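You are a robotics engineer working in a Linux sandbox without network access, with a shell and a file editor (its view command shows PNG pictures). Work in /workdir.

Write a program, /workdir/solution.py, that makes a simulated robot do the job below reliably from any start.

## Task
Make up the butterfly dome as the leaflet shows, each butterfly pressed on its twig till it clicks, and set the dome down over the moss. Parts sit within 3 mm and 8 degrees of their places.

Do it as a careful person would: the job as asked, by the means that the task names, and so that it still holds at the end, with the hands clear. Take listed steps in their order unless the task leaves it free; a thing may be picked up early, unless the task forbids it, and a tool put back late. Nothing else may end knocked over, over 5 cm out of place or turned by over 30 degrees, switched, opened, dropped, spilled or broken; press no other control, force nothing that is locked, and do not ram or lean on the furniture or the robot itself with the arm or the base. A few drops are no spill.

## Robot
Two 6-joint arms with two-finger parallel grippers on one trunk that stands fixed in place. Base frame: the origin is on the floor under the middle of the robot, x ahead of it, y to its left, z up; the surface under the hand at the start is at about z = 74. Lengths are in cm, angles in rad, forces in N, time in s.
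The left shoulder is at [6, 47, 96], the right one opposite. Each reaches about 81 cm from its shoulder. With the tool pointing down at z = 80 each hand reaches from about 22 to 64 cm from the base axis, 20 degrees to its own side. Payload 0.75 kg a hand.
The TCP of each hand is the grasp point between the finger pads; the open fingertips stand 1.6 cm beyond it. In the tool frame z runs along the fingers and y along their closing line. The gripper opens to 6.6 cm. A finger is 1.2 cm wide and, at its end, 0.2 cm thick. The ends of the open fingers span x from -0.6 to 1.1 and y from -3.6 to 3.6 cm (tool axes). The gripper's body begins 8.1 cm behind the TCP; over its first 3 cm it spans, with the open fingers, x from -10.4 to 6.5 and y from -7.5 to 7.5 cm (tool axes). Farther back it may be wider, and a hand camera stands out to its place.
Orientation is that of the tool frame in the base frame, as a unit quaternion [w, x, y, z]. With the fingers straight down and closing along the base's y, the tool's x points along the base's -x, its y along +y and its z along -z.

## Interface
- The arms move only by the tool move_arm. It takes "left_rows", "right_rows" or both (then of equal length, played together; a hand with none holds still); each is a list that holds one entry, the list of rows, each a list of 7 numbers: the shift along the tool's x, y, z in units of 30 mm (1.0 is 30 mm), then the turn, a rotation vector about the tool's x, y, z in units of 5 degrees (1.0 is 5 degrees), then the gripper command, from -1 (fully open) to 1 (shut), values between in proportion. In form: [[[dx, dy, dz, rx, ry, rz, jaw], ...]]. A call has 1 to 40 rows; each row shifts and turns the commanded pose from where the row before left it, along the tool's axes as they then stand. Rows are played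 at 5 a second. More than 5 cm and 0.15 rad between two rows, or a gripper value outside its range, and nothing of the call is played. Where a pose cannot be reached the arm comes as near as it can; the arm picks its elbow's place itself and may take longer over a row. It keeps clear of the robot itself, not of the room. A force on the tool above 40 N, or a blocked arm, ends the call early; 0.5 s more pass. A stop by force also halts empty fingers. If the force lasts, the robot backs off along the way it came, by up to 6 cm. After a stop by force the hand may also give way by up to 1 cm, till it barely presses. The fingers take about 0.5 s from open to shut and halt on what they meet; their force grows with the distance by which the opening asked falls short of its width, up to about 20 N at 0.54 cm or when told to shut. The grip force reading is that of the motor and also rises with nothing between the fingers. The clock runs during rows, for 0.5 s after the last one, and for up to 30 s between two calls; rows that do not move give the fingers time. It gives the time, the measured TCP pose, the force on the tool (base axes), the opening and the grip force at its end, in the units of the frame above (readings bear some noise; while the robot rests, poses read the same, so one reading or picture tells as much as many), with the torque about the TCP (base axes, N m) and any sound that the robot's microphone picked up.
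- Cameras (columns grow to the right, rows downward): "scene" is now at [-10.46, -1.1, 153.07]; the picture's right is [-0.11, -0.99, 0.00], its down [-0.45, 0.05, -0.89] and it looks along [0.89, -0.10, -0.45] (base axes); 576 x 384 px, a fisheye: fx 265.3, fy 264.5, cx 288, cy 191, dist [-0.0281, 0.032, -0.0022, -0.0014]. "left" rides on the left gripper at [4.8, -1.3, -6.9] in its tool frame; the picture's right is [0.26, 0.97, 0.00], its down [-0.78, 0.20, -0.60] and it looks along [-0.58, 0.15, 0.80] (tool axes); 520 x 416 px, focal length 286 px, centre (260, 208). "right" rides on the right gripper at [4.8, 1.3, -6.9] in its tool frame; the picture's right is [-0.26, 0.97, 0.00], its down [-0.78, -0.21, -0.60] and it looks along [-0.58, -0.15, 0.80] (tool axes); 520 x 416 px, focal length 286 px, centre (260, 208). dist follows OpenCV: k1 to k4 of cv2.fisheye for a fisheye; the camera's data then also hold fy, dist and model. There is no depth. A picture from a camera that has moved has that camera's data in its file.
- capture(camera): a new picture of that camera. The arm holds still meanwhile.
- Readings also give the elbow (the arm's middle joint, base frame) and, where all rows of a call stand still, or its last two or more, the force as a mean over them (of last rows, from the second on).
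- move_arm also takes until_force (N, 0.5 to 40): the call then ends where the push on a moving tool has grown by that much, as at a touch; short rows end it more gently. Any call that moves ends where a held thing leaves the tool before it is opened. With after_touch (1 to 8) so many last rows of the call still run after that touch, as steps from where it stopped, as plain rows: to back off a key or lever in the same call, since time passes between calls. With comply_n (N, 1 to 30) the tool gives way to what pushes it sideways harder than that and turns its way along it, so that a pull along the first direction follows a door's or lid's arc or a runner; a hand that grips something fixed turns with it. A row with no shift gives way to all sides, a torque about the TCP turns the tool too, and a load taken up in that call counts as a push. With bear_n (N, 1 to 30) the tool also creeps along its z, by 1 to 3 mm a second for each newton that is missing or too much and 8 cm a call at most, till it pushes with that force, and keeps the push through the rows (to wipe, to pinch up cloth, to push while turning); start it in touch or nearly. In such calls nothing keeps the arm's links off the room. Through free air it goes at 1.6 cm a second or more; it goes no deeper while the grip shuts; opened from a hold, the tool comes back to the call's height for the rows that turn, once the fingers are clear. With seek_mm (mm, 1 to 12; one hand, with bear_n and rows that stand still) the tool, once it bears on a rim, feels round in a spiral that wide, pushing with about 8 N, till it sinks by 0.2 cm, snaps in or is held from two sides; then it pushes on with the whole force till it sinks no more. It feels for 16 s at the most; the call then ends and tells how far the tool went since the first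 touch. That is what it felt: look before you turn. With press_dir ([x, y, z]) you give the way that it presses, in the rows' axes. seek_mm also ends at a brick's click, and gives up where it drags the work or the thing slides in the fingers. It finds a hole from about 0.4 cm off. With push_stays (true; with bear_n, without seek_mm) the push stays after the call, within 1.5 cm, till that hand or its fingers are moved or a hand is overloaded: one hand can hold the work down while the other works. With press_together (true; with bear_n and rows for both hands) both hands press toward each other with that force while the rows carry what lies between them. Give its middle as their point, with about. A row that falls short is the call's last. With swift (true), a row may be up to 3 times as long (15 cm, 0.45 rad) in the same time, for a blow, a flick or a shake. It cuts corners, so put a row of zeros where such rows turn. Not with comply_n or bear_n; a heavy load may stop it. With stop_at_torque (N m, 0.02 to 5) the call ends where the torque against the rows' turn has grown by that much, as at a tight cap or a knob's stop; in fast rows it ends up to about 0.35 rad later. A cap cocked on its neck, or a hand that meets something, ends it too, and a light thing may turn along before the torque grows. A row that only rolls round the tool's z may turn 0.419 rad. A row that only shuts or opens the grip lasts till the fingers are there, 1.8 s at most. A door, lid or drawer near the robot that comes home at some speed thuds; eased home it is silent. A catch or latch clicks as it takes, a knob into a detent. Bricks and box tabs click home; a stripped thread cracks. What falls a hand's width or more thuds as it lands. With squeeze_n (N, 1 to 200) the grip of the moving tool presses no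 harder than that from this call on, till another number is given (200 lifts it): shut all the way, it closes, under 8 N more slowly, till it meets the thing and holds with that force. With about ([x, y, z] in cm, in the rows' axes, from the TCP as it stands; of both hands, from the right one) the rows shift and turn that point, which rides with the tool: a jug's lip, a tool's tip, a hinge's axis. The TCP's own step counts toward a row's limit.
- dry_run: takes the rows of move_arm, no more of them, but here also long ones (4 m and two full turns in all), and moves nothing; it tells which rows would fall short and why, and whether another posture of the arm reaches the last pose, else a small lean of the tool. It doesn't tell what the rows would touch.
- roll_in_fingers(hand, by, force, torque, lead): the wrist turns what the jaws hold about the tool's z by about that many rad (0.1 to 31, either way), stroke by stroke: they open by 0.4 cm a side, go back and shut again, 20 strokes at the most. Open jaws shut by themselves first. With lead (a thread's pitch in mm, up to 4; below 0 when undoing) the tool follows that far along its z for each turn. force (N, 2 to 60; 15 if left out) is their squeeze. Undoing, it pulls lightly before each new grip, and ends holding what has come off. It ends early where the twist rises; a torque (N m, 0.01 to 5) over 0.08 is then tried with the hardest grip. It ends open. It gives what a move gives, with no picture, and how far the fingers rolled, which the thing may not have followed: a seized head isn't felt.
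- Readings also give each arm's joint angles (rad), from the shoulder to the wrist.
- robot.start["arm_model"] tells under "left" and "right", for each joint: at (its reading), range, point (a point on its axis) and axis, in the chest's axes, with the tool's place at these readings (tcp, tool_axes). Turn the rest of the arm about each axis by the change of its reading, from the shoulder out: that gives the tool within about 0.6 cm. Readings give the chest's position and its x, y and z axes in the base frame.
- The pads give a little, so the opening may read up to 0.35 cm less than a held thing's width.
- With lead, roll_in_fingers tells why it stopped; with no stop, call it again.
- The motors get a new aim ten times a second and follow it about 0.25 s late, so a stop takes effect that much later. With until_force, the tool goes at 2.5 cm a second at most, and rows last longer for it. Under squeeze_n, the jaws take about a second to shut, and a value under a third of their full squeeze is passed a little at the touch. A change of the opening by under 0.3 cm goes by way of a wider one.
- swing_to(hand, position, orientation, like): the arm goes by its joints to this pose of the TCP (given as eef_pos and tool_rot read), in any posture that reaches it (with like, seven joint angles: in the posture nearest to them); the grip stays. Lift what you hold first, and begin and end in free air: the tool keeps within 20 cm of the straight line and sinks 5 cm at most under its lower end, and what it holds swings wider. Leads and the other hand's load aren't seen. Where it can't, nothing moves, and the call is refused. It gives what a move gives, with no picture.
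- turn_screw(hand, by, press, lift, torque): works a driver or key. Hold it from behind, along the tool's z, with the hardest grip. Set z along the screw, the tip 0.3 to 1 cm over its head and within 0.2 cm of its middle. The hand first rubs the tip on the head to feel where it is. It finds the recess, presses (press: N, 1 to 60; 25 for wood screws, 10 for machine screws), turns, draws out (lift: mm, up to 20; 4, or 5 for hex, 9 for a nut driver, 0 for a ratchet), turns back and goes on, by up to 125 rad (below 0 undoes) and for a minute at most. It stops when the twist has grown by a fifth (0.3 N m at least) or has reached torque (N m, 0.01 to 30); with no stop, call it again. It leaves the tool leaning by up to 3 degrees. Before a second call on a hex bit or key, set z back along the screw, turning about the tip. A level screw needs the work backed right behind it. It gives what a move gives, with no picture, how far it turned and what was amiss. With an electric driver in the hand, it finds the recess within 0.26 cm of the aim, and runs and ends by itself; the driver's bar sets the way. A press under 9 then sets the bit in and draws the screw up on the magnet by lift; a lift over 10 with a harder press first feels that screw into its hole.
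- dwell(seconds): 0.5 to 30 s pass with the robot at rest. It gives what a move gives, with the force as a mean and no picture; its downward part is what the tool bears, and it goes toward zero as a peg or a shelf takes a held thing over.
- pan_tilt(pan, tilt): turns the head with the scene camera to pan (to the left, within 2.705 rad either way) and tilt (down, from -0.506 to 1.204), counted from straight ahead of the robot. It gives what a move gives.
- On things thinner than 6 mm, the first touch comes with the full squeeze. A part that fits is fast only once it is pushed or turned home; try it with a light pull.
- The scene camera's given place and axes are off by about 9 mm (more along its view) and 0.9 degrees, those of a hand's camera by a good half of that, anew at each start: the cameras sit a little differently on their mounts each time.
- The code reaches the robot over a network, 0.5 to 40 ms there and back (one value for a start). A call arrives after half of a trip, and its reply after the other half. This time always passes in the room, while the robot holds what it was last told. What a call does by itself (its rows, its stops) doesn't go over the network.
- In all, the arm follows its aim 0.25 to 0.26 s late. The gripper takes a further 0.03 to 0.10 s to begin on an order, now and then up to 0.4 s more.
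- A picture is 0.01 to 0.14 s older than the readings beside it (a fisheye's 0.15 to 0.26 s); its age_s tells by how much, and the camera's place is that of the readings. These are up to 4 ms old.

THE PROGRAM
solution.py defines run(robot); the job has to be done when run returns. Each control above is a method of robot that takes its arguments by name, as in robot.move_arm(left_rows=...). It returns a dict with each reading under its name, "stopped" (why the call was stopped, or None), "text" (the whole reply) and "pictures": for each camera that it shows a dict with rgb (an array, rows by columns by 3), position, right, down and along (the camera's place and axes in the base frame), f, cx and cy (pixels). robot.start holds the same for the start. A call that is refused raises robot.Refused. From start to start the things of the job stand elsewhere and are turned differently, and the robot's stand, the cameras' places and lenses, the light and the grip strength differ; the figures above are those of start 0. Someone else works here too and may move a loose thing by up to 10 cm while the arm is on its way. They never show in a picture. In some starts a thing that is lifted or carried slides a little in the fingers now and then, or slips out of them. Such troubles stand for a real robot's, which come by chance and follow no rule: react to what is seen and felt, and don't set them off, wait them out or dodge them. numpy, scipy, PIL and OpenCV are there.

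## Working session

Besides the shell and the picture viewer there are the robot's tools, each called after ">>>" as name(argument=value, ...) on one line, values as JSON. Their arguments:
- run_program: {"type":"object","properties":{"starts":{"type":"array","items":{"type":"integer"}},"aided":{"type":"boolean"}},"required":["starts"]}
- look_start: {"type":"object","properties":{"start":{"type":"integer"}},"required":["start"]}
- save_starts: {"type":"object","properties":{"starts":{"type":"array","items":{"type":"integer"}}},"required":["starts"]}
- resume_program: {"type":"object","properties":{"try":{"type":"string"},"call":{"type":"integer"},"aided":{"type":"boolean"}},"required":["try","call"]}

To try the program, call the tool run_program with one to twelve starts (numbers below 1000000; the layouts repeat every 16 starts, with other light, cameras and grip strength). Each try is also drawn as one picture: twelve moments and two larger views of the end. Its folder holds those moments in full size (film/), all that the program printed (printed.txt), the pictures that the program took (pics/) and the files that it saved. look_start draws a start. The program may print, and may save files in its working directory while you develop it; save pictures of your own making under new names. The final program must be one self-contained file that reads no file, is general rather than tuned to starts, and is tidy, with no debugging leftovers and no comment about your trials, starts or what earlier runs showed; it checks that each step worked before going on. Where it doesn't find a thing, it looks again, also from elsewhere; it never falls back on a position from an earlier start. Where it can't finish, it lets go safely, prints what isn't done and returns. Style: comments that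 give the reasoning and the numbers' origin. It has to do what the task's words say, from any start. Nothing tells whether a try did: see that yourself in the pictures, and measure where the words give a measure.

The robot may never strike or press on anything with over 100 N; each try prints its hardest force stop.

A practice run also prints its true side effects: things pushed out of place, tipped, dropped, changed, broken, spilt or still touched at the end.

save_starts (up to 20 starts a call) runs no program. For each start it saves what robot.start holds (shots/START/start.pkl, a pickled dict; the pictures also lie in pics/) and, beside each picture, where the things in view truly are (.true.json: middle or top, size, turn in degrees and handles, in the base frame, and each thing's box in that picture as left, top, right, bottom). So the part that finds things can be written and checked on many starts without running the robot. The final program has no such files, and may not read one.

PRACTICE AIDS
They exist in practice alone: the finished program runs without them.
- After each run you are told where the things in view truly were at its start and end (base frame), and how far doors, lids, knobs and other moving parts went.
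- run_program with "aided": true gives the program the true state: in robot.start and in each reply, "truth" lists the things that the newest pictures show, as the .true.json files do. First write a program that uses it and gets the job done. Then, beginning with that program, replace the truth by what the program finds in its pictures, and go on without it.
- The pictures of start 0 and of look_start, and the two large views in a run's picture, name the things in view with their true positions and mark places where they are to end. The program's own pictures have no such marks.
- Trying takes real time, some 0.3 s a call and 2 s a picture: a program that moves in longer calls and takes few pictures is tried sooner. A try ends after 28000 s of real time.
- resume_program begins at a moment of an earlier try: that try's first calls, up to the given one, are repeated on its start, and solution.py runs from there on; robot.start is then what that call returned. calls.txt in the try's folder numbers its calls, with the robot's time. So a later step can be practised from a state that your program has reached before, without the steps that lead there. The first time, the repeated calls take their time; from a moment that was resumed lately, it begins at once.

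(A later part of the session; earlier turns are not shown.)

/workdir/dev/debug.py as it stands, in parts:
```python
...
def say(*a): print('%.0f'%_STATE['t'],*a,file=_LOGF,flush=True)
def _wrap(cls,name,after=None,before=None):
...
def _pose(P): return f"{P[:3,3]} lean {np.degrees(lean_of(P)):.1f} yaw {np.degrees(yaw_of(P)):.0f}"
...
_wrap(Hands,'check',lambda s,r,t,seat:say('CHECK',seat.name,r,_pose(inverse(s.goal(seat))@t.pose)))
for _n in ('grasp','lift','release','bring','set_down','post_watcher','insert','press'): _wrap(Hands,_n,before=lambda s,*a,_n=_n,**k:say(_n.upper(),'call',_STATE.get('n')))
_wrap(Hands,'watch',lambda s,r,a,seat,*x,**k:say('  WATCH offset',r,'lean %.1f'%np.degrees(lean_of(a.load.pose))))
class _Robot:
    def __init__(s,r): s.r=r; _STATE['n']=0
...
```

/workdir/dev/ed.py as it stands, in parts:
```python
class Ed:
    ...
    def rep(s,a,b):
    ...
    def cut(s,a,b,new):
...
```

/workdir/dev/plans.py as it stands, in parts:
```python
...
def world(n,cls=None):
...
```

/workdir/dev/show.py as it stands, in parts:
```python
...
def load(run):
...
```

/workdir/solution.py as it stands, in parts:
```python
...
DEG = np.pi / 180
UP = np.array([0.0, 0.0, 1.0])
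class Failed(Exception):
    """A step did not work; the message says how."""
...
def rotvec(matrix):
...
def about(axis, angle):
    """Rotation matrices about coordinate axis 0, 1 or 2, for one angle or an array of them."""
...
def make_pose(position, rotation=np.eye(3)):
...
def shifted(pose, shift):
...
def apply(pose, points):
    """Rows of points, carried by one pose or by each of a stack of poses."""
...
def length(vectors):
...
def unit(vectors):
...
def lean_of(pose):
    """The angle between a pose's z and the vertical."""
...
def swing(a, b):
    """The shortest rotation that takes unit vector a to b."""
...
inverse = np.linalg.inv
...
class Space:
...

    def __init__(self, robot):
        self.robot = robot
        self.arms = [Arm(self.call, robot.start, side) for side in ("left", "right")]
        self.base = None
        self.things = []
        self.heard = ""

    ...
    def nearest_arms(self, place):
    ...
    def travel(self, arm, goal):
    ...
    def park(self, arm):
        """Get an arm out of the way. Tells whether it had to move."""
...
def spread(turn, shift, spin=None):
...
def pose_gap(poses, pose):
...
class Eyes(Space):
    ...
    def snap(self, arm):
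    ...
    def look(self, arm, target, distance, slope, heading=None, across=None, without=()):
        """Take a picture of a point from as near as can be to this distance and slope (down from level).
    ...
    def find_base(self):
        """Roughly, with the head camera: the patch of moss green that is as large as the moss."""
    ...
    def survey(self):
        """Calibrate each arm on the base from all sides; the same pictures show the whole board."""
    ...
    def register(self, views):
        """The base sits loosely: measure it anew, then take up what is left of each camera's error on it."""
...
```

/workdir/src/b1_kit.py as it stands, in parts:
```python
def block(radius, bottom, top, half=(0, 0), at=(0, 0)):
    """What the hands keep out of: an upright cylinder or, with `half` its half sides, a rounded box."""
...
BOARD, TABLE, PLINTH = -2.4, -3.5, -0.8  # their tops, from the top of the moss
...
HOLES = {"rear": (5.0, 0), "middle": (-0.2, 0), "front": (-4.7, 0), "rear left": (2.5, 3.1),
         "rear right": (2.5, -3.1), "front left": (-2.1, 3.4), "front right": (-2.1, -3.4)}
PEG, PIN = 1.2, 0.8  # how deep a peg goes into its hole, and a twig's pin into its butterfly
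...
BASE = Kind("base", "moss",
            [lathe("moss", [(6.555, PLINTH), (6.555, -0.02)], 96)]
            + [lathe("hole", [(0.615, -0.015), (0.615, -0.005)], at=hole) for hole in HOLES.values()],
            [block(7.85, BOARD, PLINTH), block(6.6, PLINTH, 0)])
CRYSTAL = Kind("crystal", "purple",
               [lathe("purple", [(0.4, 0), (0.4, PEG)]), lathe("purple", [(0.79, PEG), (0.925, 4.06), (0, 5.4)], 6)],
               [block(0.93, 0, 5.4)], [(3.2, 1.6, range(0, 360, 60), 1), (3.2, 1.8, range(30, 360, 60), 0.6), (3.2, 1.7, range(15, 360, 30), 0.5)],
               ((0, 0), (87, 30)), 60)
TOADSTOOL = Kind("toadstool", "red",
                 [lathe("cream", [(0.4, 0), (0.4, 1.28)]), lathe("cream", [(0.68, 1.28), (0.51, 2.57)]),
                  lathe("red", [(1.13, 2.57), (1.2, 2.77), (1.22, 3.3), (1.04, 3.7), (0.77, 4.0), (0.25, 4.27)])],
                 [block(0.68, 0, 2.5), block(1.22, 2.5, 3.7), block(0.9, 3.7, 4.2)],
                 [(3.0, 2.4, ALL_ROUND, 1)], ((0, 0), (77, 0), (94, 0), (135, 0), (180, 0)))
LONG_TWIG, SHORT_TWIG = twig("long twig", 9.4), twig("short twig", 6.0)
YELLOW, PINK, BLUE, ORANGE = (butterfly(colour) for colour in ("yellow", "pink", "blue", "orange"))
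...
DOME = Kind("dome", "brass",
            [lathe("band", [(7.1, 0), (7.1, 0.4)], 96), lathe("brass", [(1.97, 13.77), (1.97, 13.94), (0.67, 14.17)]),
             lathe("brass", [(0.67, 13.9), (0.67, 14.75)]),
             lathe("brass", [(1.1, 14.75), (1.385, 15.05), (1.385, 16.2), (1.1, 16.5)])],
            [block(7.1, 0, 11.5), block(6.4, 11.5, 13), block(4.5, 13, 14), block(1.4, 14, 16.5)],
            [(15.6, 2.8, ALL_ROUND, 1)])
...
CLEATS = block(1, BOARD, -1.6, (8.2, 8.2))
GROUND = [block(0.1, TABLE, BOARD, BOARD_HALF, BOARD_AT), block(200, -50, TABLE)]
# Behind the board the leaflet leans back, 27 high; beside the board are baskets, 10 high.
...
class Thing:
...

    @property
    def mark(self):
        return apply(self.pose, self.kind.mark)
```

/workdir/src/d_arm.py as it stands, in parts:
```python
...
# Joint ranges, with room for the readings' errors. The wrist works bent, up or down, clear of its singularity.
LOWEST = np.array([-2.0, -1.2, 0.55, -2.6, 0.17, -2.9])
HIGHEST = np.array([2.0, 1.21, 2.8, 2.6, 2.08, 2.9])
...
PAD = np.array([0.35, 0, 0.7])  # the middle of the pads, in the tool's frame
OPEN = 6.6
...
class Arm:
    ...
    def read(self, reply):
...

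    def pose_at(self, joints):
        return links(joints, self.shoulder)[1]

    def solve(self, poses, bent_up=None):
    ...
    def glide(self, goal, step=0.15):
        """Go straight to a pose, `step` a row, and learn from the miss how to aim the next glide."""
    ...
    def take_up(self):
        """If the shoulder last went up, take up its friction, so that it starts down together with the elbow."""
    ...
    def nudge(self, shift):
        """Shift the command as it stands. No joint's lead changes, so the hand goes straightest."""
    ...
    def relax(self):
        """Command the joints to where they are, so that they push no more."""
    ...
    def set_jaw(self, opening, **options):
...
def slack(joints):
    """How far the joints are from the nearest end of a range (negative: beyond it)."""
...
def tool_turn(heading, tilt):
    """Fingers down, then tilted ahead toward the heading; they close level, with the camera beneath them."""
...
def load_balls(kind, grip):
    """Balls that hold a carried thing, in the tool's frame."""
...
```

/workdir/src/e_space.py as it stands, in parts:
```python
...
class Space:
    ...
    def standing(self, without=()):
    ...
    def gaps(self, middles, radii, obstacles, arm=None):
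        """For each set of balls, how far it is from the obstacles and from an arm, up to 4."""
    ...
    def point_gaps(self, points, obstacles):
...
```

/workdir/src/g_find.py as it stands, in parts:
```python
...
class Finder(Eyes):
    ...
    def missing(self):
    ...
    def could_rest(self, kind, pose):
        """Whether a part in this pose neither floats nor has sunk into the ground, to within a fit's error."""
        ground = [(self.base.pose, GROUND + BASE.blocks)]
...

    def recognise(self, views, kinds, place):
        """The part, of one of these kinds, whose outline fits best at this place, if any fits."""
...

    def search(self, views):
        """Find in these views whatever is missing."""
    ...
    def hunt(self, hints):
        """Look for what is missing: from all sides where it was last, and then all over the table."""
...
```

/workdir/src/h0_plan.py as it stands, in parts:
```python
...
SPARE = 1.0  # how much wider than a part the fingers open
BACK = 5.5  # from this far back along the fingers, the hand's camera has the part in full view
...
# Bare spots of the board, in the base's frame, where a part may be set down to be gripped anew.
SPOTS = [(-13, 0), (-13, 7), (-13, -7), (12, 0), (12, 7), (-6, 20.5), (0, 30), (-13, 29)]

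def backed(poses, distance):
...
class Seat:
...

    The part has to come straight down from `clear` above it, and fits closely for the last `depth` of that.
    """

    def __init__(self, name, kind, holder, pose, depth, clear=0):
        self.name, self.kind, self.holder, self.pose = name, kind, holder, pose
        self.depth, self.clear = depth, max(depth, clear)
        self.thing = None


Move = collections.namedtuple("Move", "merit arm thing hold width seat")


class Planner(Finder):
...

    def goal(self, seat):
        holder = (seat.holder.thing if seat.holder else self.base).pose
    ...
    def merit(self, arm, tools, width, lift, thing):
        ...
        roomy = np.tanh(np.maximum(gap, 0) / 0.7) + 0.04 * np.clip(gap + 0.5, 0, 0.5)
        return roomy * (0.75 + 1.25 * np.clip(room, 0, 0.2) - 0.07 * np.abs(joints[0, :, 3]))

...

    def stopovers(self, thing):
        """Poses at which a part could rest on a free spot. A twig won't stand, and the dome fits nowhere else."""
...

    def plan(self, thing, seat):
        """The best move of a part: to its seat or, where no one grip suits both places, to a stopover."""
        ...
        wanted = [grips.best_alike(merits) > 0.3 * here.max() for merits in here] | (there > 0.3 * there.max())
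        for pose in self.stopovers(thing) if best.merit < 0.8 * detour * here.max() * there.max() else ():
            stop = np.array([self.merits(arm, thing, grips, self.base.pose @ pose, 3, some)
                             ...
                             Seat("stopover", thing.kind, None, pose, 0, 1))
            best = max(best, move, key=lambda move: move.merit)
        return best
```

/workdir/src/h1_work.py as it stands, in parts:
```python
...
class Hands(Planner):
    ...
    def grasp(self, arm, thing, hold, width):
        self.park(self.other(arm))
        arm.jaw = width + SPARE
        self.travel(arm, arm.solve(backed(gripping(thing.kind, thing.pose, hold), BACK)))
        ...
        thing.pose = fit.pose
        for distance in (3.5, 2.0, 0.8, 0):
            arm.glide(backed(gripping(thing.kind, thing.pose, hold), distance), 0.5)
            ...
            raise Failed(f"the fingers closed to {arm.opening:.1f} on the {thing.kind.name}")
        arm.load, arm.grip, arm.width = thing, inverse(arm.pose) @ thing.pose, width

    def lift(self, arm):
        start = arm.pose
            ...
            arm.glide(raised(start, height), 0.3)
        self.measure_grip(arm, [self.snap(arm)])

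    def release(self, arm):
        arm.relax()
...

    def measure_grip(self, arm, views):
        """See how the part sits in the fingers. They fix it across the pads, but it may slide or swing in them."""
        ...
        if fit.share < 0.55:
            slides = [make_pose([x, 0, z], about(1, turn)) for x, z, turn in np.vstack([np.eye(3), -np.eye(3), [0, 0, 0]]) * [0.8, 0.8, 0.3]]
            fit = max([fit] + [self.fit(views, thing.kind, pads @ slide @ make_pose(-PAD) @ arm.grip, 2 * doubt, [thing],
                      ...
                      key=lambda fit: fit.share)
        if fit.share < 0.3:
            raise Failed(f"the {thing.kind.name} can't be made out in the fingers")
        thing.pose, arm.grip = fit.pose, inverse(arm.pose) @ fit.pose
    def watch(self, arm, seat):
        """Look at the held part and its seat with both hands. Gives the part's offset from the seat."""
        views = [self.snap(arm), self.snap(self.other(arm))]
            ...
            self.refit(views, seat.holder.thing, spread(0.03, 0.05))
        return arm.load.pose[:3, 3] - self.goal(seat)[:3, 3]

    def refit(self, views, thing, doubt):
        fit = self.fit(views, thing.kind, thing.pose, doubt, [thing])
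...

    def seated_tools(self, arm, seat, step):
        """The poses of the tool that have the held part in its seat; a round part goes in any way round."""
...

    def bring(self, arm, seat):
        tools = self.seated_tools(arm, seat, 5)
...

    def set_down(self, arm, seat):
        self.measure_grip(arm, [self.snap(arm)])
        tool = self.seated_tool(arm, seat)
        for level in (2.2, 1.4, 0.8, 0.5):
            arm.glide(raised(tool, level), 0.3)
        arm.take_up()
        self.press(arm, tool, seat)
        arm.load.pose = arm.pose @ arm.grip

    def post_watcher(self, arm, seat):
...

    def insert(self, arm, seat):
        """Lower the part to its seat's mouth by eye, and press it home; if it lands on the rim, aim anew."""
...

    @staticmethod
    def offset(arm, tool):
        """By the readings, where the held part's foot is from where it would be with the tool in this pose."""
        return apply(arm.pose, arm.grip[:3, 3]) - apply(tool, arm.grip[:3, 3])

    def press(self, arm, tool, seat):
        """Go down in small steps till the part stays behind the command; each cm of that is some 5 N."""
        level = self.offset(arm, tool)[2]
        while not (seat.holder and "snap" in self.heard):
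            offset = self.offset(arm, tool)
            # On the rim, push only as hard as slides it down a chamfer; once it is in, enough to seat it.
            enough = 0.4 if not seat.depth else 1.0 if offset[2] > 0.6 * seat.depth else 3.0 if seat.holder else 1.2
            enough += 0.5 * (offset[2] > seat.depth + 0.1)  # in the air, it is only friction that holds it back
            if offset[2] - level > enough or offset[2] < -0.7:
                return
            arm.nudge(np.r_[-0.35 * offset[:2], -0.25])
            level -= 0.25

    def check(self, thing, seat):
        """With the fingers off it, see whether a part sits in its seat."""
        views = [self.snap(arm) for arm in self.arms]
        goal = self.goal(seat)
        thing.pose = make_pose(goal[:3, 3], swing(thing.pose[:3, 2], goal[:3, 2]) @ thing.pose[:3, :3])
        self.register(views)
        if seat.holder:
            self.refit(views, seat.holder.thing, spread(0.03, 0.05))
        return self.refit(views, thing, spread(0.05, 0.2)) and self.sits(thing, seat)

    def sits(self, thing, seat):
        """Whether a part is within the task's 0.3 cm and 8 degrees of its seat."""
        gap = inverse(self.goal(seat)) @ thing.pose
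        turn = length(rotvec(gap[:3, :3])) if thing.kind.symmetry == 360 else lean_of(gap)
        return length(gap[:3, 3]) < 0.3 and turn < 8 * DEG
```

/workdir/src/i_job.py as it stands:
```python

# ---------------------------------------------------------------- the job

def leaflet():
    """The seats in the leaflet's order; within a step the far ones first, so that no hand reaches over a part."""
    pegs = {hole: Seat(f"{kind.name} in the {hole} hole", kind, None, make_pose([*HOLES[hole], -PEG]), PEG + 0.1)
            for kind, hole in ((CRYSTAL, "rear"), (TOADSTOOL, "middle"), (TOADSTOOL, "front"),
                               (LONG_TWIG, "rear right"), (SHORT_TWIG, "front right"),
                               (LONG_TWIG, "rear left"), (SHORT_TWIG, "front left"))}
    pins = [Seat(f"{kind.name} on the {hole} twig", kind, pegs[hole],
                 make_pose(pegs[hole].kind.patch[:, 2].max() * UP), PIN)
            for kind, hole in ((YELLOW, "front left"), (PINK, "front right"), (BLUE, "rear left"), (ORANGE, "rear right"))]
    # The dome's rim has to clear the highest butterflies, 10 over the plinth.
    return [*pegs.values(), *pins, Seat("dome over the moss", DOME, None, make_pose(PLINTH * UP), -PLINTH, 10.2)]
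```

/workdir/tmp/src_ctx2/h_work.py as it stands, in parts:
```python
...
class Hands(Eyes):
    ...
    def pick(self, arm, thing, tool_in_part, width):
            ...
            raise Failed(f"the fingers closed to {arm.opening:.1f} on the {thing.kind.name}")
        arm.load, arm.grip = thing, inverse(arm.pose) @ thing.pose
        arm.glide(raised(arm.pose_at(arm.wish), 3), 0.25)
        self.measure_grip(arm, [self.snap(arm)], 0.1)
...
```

```bash
cd /workdir && python3 - <<'EOF'
import sys; sys.path.insert(0,'dev')
from ed import Ed
with Ed('src/g_find.py') as e:
    e.cut('''        """Whether a part in this pose neither''','''    def recognise''','''        """Whether a part in this pose neither floats nor is sunk deeper than its peg, to within a fit's error."""
        ground, corners = [(self.base.pose, GROUND + BASE.blocks)], apply(pose, kind.corners)
        return (self.point_gaps(corners[kind.corners[:, 2] >= PEG], ground).min() > -0.5
                and self.point_gaps(corners, ground + self.obstacles(caution=False)).min() < 0.8)

''')
with Ed('src/b1_kit.py') as e:
    e.rep("[block(7.85, BOARD, PLINTH), block(6.6, PLINTH, 0)]","[block(7.85, TABLE, PLINTH), block(6.6, TABLE, 0)]")
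    e.rep("GROUND = [block(0.1, TABLE, BOARD,","GROUND = [block(0.1, -50, BOARD,")
with Ed('src/d_arm.py') as e:
    e.rep('''    def pose_at(self''','''    @property
    def holds(self):
        return self.load is not None and self.opening > 0.25

    def pose_at(self''')
with Ed('src/h0_plan.py') as e:
    e.rep("(0, 30), (-13, 29)]","(0, 30), (-13, 29), (7, -21)]")
    e.cut('''    The part has to come straight down''','''Move = ''','''    The part has to come straight down from `clear` above it, and fits closely for the last `depth` of that.
    Then the hand is commanded on by up to `push`; each cm of that is some 5 N.
    """

    def __init__(self, name, kind, pose, step=0, holder=None, depth=0, clear=1, push=0.4):
        self.name, self.kind, self.pose, self.step, self.holder = name, kind, pose, step, holder
        self.depth, self.clear, self.push = depth, max(depth, clear), push
        self.thing, self.clicked, self.pressings = None, False, 0


''')
    e.rep('''    def goal(self, seat):''','''    def __init__(self, robot):
        super().__init__(robot)
        self.spoiled = []  # poses of the tool at which a grip came to nothing

    def goal(self, seat):''')
    e.rep('''        return roomy * (0.75''','''        for pose in self.spoiled if len(tools) else ():
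            roomy *= np.where(length(pose_gap(tools, pose) * spread(2.5, 0.5)) < 1, 0.5, 1)
        return roomy * (0.75''')
    e.cut('''    def stopovers(self''','''    def plan(self''','''    def stopovers(self, thing, rests=None):
        """Seats on free spots, for a part resting in one of the given ways or else in a steady one."""
        kind, seats = thing.kind, []
        rests = rests or kind.rests[kind.colour == "bark":1 if kind.symmetry == 360 else 2]  # a twig won't stand
        balls, obstacles = load_balls(kind, np.eye(4)), self.obstacles([thing])
        for spot, rest, yaw in itertools.product(SPOTS, rests, range(0, 360, 20)):
            if lean_of(rest) > 0.1 or yaw < max(kind.symmetry, 1):
                turn = about(2, yaw * DEG) @ rest
                corners = kind.corners @ turn.T
                foot = np.r_[(corners.min(0) + corners.max(0))[:2] / 2, corners[:, 2].min()]
                pose = make_pose([*spot, BOARD] - foot, turn)
                if np.all(self.point_gaps(apply(self.base.pose @ pose, balls[:, :3]), obstacles) > balls[:, 3] + 0.5):
                    seats.append(Seat("stopover", kind, pose))
        return seats

''')
    e.cut('''        for pose in self.stopovers(thing)''','''            best = max(best, move''','''        for stopover in self.stopovers(thing) if best.merit < 0.8 * detour * here.max() * there.max() else ():
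            stop = np.array([self.merits(arm, thing, grips, self.goal(stopover), 3, some)
                             for arm, some in zip(self.arms, wanted)])
            onward = detour * np.max(stop * grips.liking * there)
            move = best_move(here * [grips.best_alike(merits) for merits in stop] * onward, stopover)
''')
with Ed('src/h1_work.py') as e:
    e.cut('''        arm.jaw = width + SPARE''','''        for distance in (3.5''','''        arm.jaw, arm.width = width + SPARE, width
        self.travel(arm, arm.solve(backed(gripping(thing.kind, thing.pose, hold), BACK)))
        fit = self.fit([self.snap(arm)], thing.kind, thing.pose, np.array([0.02, 0.02, 0.1, 0.3, 0.3, 0.08]), [thing],
                       frame=make_pose(thing.mark), reaches=(18, 12, 8, 5, 3, 2, 2))
        if fit.share < 0.4:
            raise Failed(f"the {thing.kind.name} isn't where it was")
        thing.pose = fit.pose
''')
    e.rep("        arm.load, arm.grip, arm.width = thing, inverse(arm.pose) @ thing.pose, width\n","        arm.load, arm.grip = thing, inverse(arm.pose) @ thing.pose\n")
    e.cut('''    def lift(self''','''    def measure_grip''','''    @staticmethod
    def lift(arm):
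        start = arm.pose
        for height in (0.6, 1.5, 3):
            arm.glide(raised(start, height), 0.3)

    @staticmethod
    def release(arm):
        """Open the fingers a little, and draw them back clear of the part."""
        arm.relax()
        if arm.load:
            arm.load.pose, arm.load = arm.pose @ arm.grip, None
        if arm.jaw == 0:
            arm.set_jaw(min(max(arm.width, arm.opening) + SPARE, OPEN))
        start = arm.pose
        for distance in (0.8, 2.2, BACK):
            arm.glide(raised(backed(start, distance), 0.15 * distance), 0.5)

''')
    e.cut('''            slides = [make_pose''','''        if fit.share < 0.3:''','''            slides = [make_pose([0.8 * x, 0, 0.8 * z], about(1, 0.3 * turn))
                      for x, z, turn in np.vstack([np.eye(3), -np.eye(3), np.zeros(3)])]
            fits = [self.fit(views, thing.kind, pads @ slide @ make_pose(-PAD) @ arm.grip, 2 * doubt, [thing],
                             frame=pads, reaches=(24, 18, 12, 8, 5, 3, 2, 2)) for slide in slides]
            fit = max([fit] + fits, key=lambda fit: fit.share)
''')
    e.rep("        if fit.share < 0.3:\n","        if fit.share < 0.3 or not arm.holds:\n")
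    e.rep('''        """Look at the held part and its seat with both hands. Gives the part's offset from the seat."""''','''        """Look at the held part and its seat with both hands."""''')
    e.rep('''        return arm.load.pose[:3, 3] - self.goal(seat)[:3, 3]
''','')
    e.rep('''        self.measure_grip(arm, [self.snap(arm)])
        tool = self.seated_tool(arm, seat)
        for level in (2.2''','''        tool = self.seated_tool(arm, seat)
        for level in (2.2''')
    e.rep('''        self.press(arm, tool, seat)
        arm.load.pose = arm.pose @ arm.grip
''','''        self.press(arm, tool, seat)
''')
    e.cut('''    def insert(self''','''    @staticmethod
    def offset''','''    def aim_at(self, arm, seat):
        """Lower the part till it is just over its seat's mouth, by eye. Gives the tool's pose to press on to."""
        tool = self.seated_tool(arm, seat)
        for level in np.arange(seat.depth + 0.8, self.offset(arm, tool)[2] + 0.2, 0.6)[::-1]:
            for _ in range(4):  # the dome passes the wings with only 0.5 to spare
                arm.glide(raised(tool, level), 0.2)
                if length(self.offset(arm, tool)[:2]) < 0.3:
                    break
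        self.watch(arm, seat)
        tool = self.seated_tool(arm, seat)
        # Pressed, the foot slides away from the shoulder; so aim short, and it slides into the mouth.
        tool = shifted(tool, 0.05 * unit((arm.shoulder - tool[:3, 3]) * [1, 1, 0]))
        # The joints move in steps of about 0.1 at the hand, so a glide ends within 0.08 only by luck.
        for level in np.linspace(0.6, 0.3, 6):
            arm.glide(raised(tool, seat.depth + level))
            arm.take_up()
            if length(self.offset(arm, tool)[:2]) < 0.08:
                break
        return tool

    def insert(self, arm, seat):
        """Press the part home: a butterfly till it clicks, any other till it is seen down. On the rim, aim anew."""
        self.post_watcher(arm, seat)
        for _ in range(7):
            self.watch(arm, seat)
            if self.in_mouth(arm.load, seat):
                tool = self.seated_tool(arm, seat)
                arm.glide(raised(tool, self.offset(arm, tool)[2]))
            else:
                tool = self.aim_at(arm, seat)
            self.press(arm, tool, seat)
            if self.has_clicked(seat):
                return
            if not seat.holder and self.offset(arm, tool)[2] < seat.depth / 2:
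                self.watch(arm, seat)
                if self.in_mouth(arm.load, seat) and self.misfit(arm.load, seat)[2, 3] < 0.3:
                    return
            arm.relax()
            arm.glide(raised(arm.pose, seat.depth + HOVER - self.offset(arm, tool)[2]), 0.3)
        raise Failed(f"the {arm.load.kind.name} won't go home")

    def has_clicked(self, seat):
        seat.clicked |= seat.holder is not None and "snap" in self.heard
        return seat.clicked

''')
    e.cut('''    def press(self''','','''    def press(self, arm, tool, seat):
        """Go down in small steps till the part clicks or stays behind the command."""
        level, self.heard = self.offset(arm, tool)[2], ""
        while "snap" not in self.heard:
            offset = self.offset(arm, tool)
            # On the rim, push only as hard as slides it down a chamfer; once it is in, enough to seat it.
            enough = 1.0 if 0 < 0.6 * seat.depth < offset[2] else seat.push
            enough += 0.5 * (offset[2] > seat.depth + 0.1)  # in the air, it is only friction that holds it back
            if offset[2] - level > enough or offset[2] < -PEG:
                return
            arm.nudge(np.r_[-0.35 * offset[:2], -0.25])
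            level -= 0.25

    def check(self, thing, seat):
        """With the fingers off it, measure a part in its seat. Tells whether it is to be seen there."""
        views = [self.snap(arm) for arm in self.arms]
        if not seat.depth:  # it may have rolled or settled
            return self.refit(views, thing, np.array([0.05, 0.05, 0.2, 0.5, 0.5, 0.1]), 0.65)
        goal = self.goal(seat)
        thing.pose = make_pose(goal[:3, 3], swing(thing.pose[:3, 2], goal[:3, 2]) @ thing.pose[:3, :3])
        self.register(views)
        if seat.holder:
            self.refit(views, seat.holder.thing, spread(0.03, 0.05))
        return self.refit(views, thing, spread(0.05, 0.2))

    def misfit(self, thing, seat):
        return inverse(self.goal(seat)) @ thing.pose

    def in_mouth(self, thing, seat):
        gap = self.misfit(thing, seat)
        return length(gap[:2, 3]) < 0.4 and gap[2, 3] < 0.6 * seat.depth and lean_of(gap) < 0.35

    def sits(self, thing, seat):
        """Whether a part is within the task's 0.3 cm and 8 degrees of its seat."""
        gap = self.misfit(thing, seat)
        turn = length(rotvec(gap[:3, :3])) if thing.kind.symmetry == 360 else lean_of(gap)
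        return length(gap[:3, 3]) < 0.3 and turn < 8 * DEG
''')
    e.cut('''    def refit(self''','''    def seated_tools''','''    def refit(self, views, thing, doubt, share=0.4):
        fit = self.fit(views, thing.kind, thing.pose, doubt, [thing])
        if fit.share > share:
            thing.pose = fit.pose
        return fit.share > share

''')
open('src/i_job.py','w').write('''

# ---------------------------------------------------------------- the job

def leaflet():
    """The seats in the leaflet's order; within a step the far ones first, so that no hand reaches over a part."""
    pegs = {hole: Seat(f"{kind.name} in the {hole} hole", kind, make_pose([*HOLES[hole], -PEG]), step,
                       depth=PEG + 0.1, push=1.2)  # the brass ring round a hole stands 0.1 proud
            for step, kind, hole in ((2, CRYSTAL, "rear"), (2, TOADSTOOL, "middle"), (2, TOADSTOOL, "front"),
                                     (3, LONG_TWIG, "rear right"), (3, SHORT_TWIG, "front right"),
                                     (3, LONG_TWIG, "rear left"), (3, SHORT_TWIG, "front left"))}
    pins = [Seat(f"{kind.name} on the {hole} twig", kind, make_pose(pegs[hole].kind.patch[:, 2].max() * UP), step,
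                 pegs[hole], depth=PIN, push=3)
            for step, kind, hole in ((4, YELLOW, "front left"), (4, PINK, "front right"),
                                     (5, BLUE, "rear left"), (5, ORANGE, "rear right"))]
    # The dome's rim has to clear the highest butterflies, 10 over the plinth.
    dome = Seat("dome over the moss", DOME, make_pose(PLINTH * UP), 6, depth=-PLINTH, clear=10.2, push=0.3)
    return [*pegs.values(), *pins, dome]


class Job(Hands):
    """Works through the leaflet, and takes up again what goes wrong."""

    def __init__(self, robot):
        super().__init__(robot)
        self.seats = leaflet()
        self.surveyed = False
        self.hints = []  # where missing things were last

    def open_seats(self):
        return [seat for seat in self.seats if not seat.thing]

    def loose(self, kind):
        seated = [seat.thing for seat in self.seats]
        return [thing for thing in self.things if thing.kind is kind and thing not in seated]

    def forget(self, thing):
        self.things.remove(thing)
        self.hints.append(np.r_[thing.mark[:2], self.base.pose[2, 3] + BOARD + thing.kind.mark[2]])

    def take_stock(self, seats):
        """Make sure of the dome, the one tall thing in the arms' way, and find what is missing for these seats."""
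        if not self.surveyed:
            for arm in self.arms:
                self.park(arm)
            self.find_base()
            self.search(self.survey())
            self.surveyed = True
            self.hunt([])
        for dome in self.loose(DOME):
            with contextlib.suppress(Unseen):
                view = self.look(self.nearest_arms(dome.mark)[0], dome.mark, 33, 55 * DEG, 0, without=[dome])
                if not self.refit([view], dome, np.array([1e-3] * 3 + [0.2, 0.2, 0.02])):
                    self.forget(dome)
        if self.hints or not all(self.loose(seat.kind) for seat in seats):
            self.hunt(self.hints)
            self.hints = []

    def choose(self, seats):
        """The move for the first of these seats that has a good one, or else the best there is."""
        moves = []
        for seat in seats:
            moves += [self.plan(thing, seat) for thing in self.loose(seat.kind)]
            if any(move.merit > 0.05 for move in moves):
                break
        # A part that has fallen on the base goes first: it may lie in its twin's way.
        best = max(moves, key=lambda move: move.merit * (1 + 9 * (length(move.thing.mark - self.base.mark) < 8)),
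                   default=None)
        if not best or best.merit <= 0:
            raise Failed(f"the {seats[0].kind.name} can't be {'gripped' if best else 'found'}")
        return best

    def deliver(self, arm, seat):
        """Take the held part to its seat; after a mishap that leaves it in the fingers, once more."""
        for last in (False, True):
            try:
                arm.load.pose = arm.pose @ arm.grip
                if not self.in_mouth(arm.load, seat):
                    self.lift(arm)
                    self.measure_grip(arm, [self.snap(arm)])
                    self.bring(arm, seat)
                return self.insert(arm, seat) if seat.depth else self.set_down(arm, seat)
            except Failed:
                if self.has_clicked(seat):
                    return
                if last or not arm.holds:
                    raise

    def let_go(self, arm):
        """Empty a hand after a failure; what it still holds is first set down on a free spot."""
        for rests in (None, None, [(arm.pose @ arm.grip)[:3, :3]]) if arm.holds else ():
            with contextlib.suppress(Failed):
                self.lift(arm)
                seat = max(self.stopovers(arm.load, rests), key=lambda seat: self.approach(arm, seat)[0], default=None)
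                if seat and arm.holds:
                    self.bring(arm, seat)
                    self.set_down(arm, seat)
                    break
        for _ in range(3):
            with contextlib.suppress(Failed):
                return self.release(arm)

    def carry_out(self, move):
        arm, thing, seat = move.arm, move.thing, move.seat
        taken_at, self.heard = thing.pose @ move.hold, ""
        try:
            self.grasp(arm, thing, move.hold, move.width)
            self.deliver(arm, seat)
            seat.pressings += 1
            self.release(arm)
        except Failed:
            self.spoiled.append(taken_at)
            self.let_go(arm)
            self.forget(thing)
            raise
        if not self.check(thing, seat):
            self.forget(thing)

    def claim(self, seats):
        """Count a seat done whose part is seen in it. Pressed home twice, a part is as well in as it will go."""
        for seat in seats:
            for thing in self.loose(seat.kind):
                placed = self.sits(thing, seat) or (seat.pressings > 1 and self.in_mouth(thing, seat))
                if placed and (seat.clicked or not seat.holder):
                    seat.thing = thing
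                    return True
        return False

    def advance(self):
        seats = [seat for seat in self.open_seats() if seat.step == self.open_seats()[0].step]
        self.take_stock(seats)
        if not self.claim(seats):
            self.carry_out(self.choose(seats))
            self.claim(seats)


def run(robot):
    job = Job(robot)
    fruitless = 0  # rounds since a seat was last done; a stopover or a dropped part costs one or two
    while job.open_seats() and fruitless < 10:
        before = len(job.open_seats())
        try:
            job.advance()
        except Failed as trouble:
            print(f"Trouble: {trouble}.")
        fruitless = 0 if len(job.open_seats()) < before else fruitless + 1
    for arm in job.arms * 2:  # one arm may have to wait till the other is out of its way
        with contextlib.suppress(Failed):
            job.park(arm)
    for seat in job.seats:
        if not seat.thing:
            print(f"Not done: {seat.name}.")
        elif not job.sits(seat.thing, seat):
            print(f"Pressed home, but not seen to sit exactly: {seat.name}.")
''')
with Ed('src/h1_work.py') as e:
    e.cut('''    def bring(self''','''    def set_down''','''    def approach(self, arm, seat):
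        """The merit of the best way to put the part in a seat as it is held, and the tool's pose above that."""
        tools = self.seated_tools(arm, seat, 5)
        merits = self.merit(arm, tools, arm.width, seat.clear + HOVER, arm.load)
        return merits.max(), raised(tools[np.argmax(merits)], seat.clear + HOVER)

    def bring(self, arm, seat):
        merit, tool = self.approach(arm, seat)
        if merit <= 0:
            raise Failed(f"the {seat.kind.name} can't be put there as it is held")
        self.travel(arm, arm.solve(tool))

''')
with Ed('dev/debug.py') as e:
    e.rep("say('  WATCH offset',r,","say('  WATCH offset',s.misfit(a.load,seat)[:3,3],")
    e.rep("class _Robot:","""def _finit(s,*a): say('FAILED',*a); Exception.__init__(s,*a)
Failed.__init__=_finit
_wrap(Finder,'search',lambda s,r,v:(_STATE.update(quiet=0,base=s.base.pose),say('SEARCH',[x.n for x in v],'missing',[k.name for k in s.missing()],'%.0fs'%_STATE['dt']),[say('   found',t.kind.name,_pose(t.pose)) for t in s.things if t not in _STATE['had']]),lambda s,v:_STATE.update(quiet=1,had=list(s.things)))
_wrap(Job,'forget',lambda s,r,t:say('FORGET',t.kind.name))
class _Robot:""")
    e.rep("for _n in ('grasp','lift','release','bring'","for _n in ('lift','release'): setattr(Hands,_n,lambda s,a,f=getattr(Hands,_n):f(a))\nfor _n in ('grasp','lift','release','bring'")
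EOF
cat src/*.py dev/debug.py > solution.py && python3 -c "import solution" && python3 -m pyflakes solution.py 2>/dev/null | head; python3 dev/plans.py 12 7 3 13
```

```text
12 cr 0.75 r40 | to 0.82 l30 | to 0.01 l60 | lo 0.97 l35 | sh 0.81 l30 | lo 1.02 l30 | sh 0.92 l30 | ye 0.86 r20 | pi 0.75 r25 | bl 0.72 r30 | or 0.80 r40 | do 1.00 r35
7 cr 0.00 r110 VIA [-12.  -9.] lean 87 0.37 r50 (4s) | to 0.80 r30 | to 0.77 l30 | lo 1.03 r30 | sh 0.81 l30 | lo 1.01 l25 | sh 0.90 l30 | ye 0.89 r15 | pi 0.79 r20 | bl 0.89 r20 | or 0.87 r10 | do 1.04 r30
3 cr 0.90 r30 | to 0.78 l40 | to 0.45 r-55 | lo 1.04 r30 | sh 0.81 r35 | lo 0.99 l35 | sh 0.92 l30 | ye 0.90 r15 | pi 0.79 r20 | bl 0.94 r20 | or 0.87 r10 | do 1.03 r30
13 cr 0.79 l25 | to 0.24 r-40 | to 0.15 l95 VIA [-14.  -5.] lean 77 0.71 r65 (5s) | lo 1.03 r30 | sh 0.81 l30 | lo 1.01 l25 | sh 0.90 l30 | ye 0.89 r15 | pi 0.79 r20 | bl 0.89 r20 | or 0.87 r10 | do 1.04 r30
```

```bash
cd /workdir && cat > tmp/t2.py <<'EOF'
import sys; sys.argv=sys.argv[:1]; __name__='x'
exec(open('dev/plans.py').read())
b=world(12); th=max((t for t in b.things if t.kind is TOADSTOOL),key=lambda t:t.mark[0]); print(th.mark,[(t.kind.name,t.mark) for t in b.things if t.kind in(CRYSTAL,TOADSTOOL)])
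for arm in b.arms:
  nat=np.arctan2(*(th.mark-arm.shoulder)[1::-1])
  for tilt in (50,52,55,58,60,65):
    row=[]
    for dh in (-20,-10,0,10,20):
        R=tool_turn(nat+dh*DEG,tilt*DEG); T=make_pose(th.pose[:3,3]+3*UP-R@PAD,R)
        st=np.stack([T,backed(T,2),backed(T,BACK),raised(T,3)]); j=arm.solve(st)
        m,r=arm.balls(j,3.4); names=[t.kind.name[:2] for t in b.standing([th])]+['base','plat','surr','gnd']
        g=[b.gaps(m,r,[o]).min() for o in b.obstacles([th])+[(b.base.pose,GROUND)]]
        row.append('%5.2f %4.1f %-4s'%(slack(j).min(),min(g),names[np.argmin(g)]))
    print(arm.side[0],tilt,' | '.join(row))
EOF
python3 tmp/t2.py
```

```text
[63.8  -0.3  78.48] [('toadstool', array([36.5 , 22.3 , 78.48])), ('toadstool', array([63.8 , -0.3 , 78.48])), ('crystal', array([45.9,  9. , 77.8]))]
l 50 -0.19  1.5 sh   | -0.05  1.7 base | -0.03  1.0 base | -0.05  0.2 base | -0.19  0.1 base
l 52 -0.11  1.2 sh   | -0.03  1.4 base | -0.01  0.7 base | -0.03 -0.2 base | -0.11 -0.2 base
l 55 -0.07  0.8 sh   | -0.00  0.8 base | -0.10  0.2 base | -0.00 -0.7 base | -0.07 -0.8 base
l 58 -0.05  0.3 base |  0.01  0.3 base | -0.14 -0.3 base |  0.01 -1.2 base | -0.05 -1.3 base
l 60 -0.04 -0.0 base |  0.01 -0.1 lo   | -0.17 -0.6 base |  0.01 -1.5 base | -0.04 -1.6 base
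l 65 -0.04 -0.9 base |  0.02 -1.8 lo   | -0.12 -1.1 base |  0.02 -1.7 base | -0.04 -2.5 base
r 50 -0.10  0.1 base | -0.02  0.1 base |  0.00 -0.1 do   | -0.02 -0.5 do   | -0.10 -0.6 do  
r 52 -0.07 -0.2 base | -0.00 -0.2 base | -0.01 -0.4 do   | -0.00 -0.9 do   | -0.07 -1.3 do  
r 55 -0.04 -0.7 base |  0.02 -0.7 base | -0.12 -1.1 do   |  0.02 -1.6 do   | -0.04 -2.2 do  
r 58 -0.03 -1.3 base |  0.03 -1.3 base | -0.13 -1.7 do   |  0.03 -2.4 do   | -0.03 -3.1 do  
r 60 -0.02 -1.6 base |  0.03 -1.6 base | -0.15 -2.0 do   |  0.03 -2.9 do   | -0.02 -3.6 do  
r 65 -0.02 -2.5 base |  0.03 -2.5 base | -0.11 -2.4 do   |  0.03 -3.5 do   | -0.02 -4.7 do  
```

```bash
cd /workdir && sed -i 's/LOWEST = np.array(\[-2.0, -1.2, 0.55,/LOWEST = np.array([-2.0, -1.2, 0.5,/' src/d_arm.py && python3 dev/plans.py 12 15 1 && cat src/*.py dev/debug.py > solution.py && python3 -c "import solution"
```

```text
12 cr 0.75 r40 | to 0.82 l30 | to 0.01 l60 | lo 0.97 l35 | sh 0.81 l30 | lo 1.02 l30 | sh 0.92 l30 | ye 0.87 r20 | pi 0.75 r25 | bl 0.72 r30 | or 0.81 r15 | do 1.00 r35
15 cr 0.10 l30 VIA [-13.   7.] lean 0 0.36 r50 (2s) | to 0.73 r40 | to 0.72 l35 | lo 0.68 r50 | sh 0.57 l45 | lo 0.88 l45 | sh 0.87 l40 | ye 0.41 r50 | pi 0.94 r25 | bl 0.22 r25 VIA [-13.  -7.] lean 0 0.80 l45 (1s) | or 0.77 r45 | do 0.86 r50
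1 cr 0.65 l50 | to 0.77 l35 | to 0.76 l35 | lo 0.85 r45 | sh 0.72 l40 | lo 1.00 l35 | sh 0.92 l30 | ye 0.62 r25 | pi 0.87 r25 | bl 0.25 r25 VIA [-13.  -7.] lean 0 0.90 l35 (2s) | or 0.85 r45 | do 0.94 r40
```

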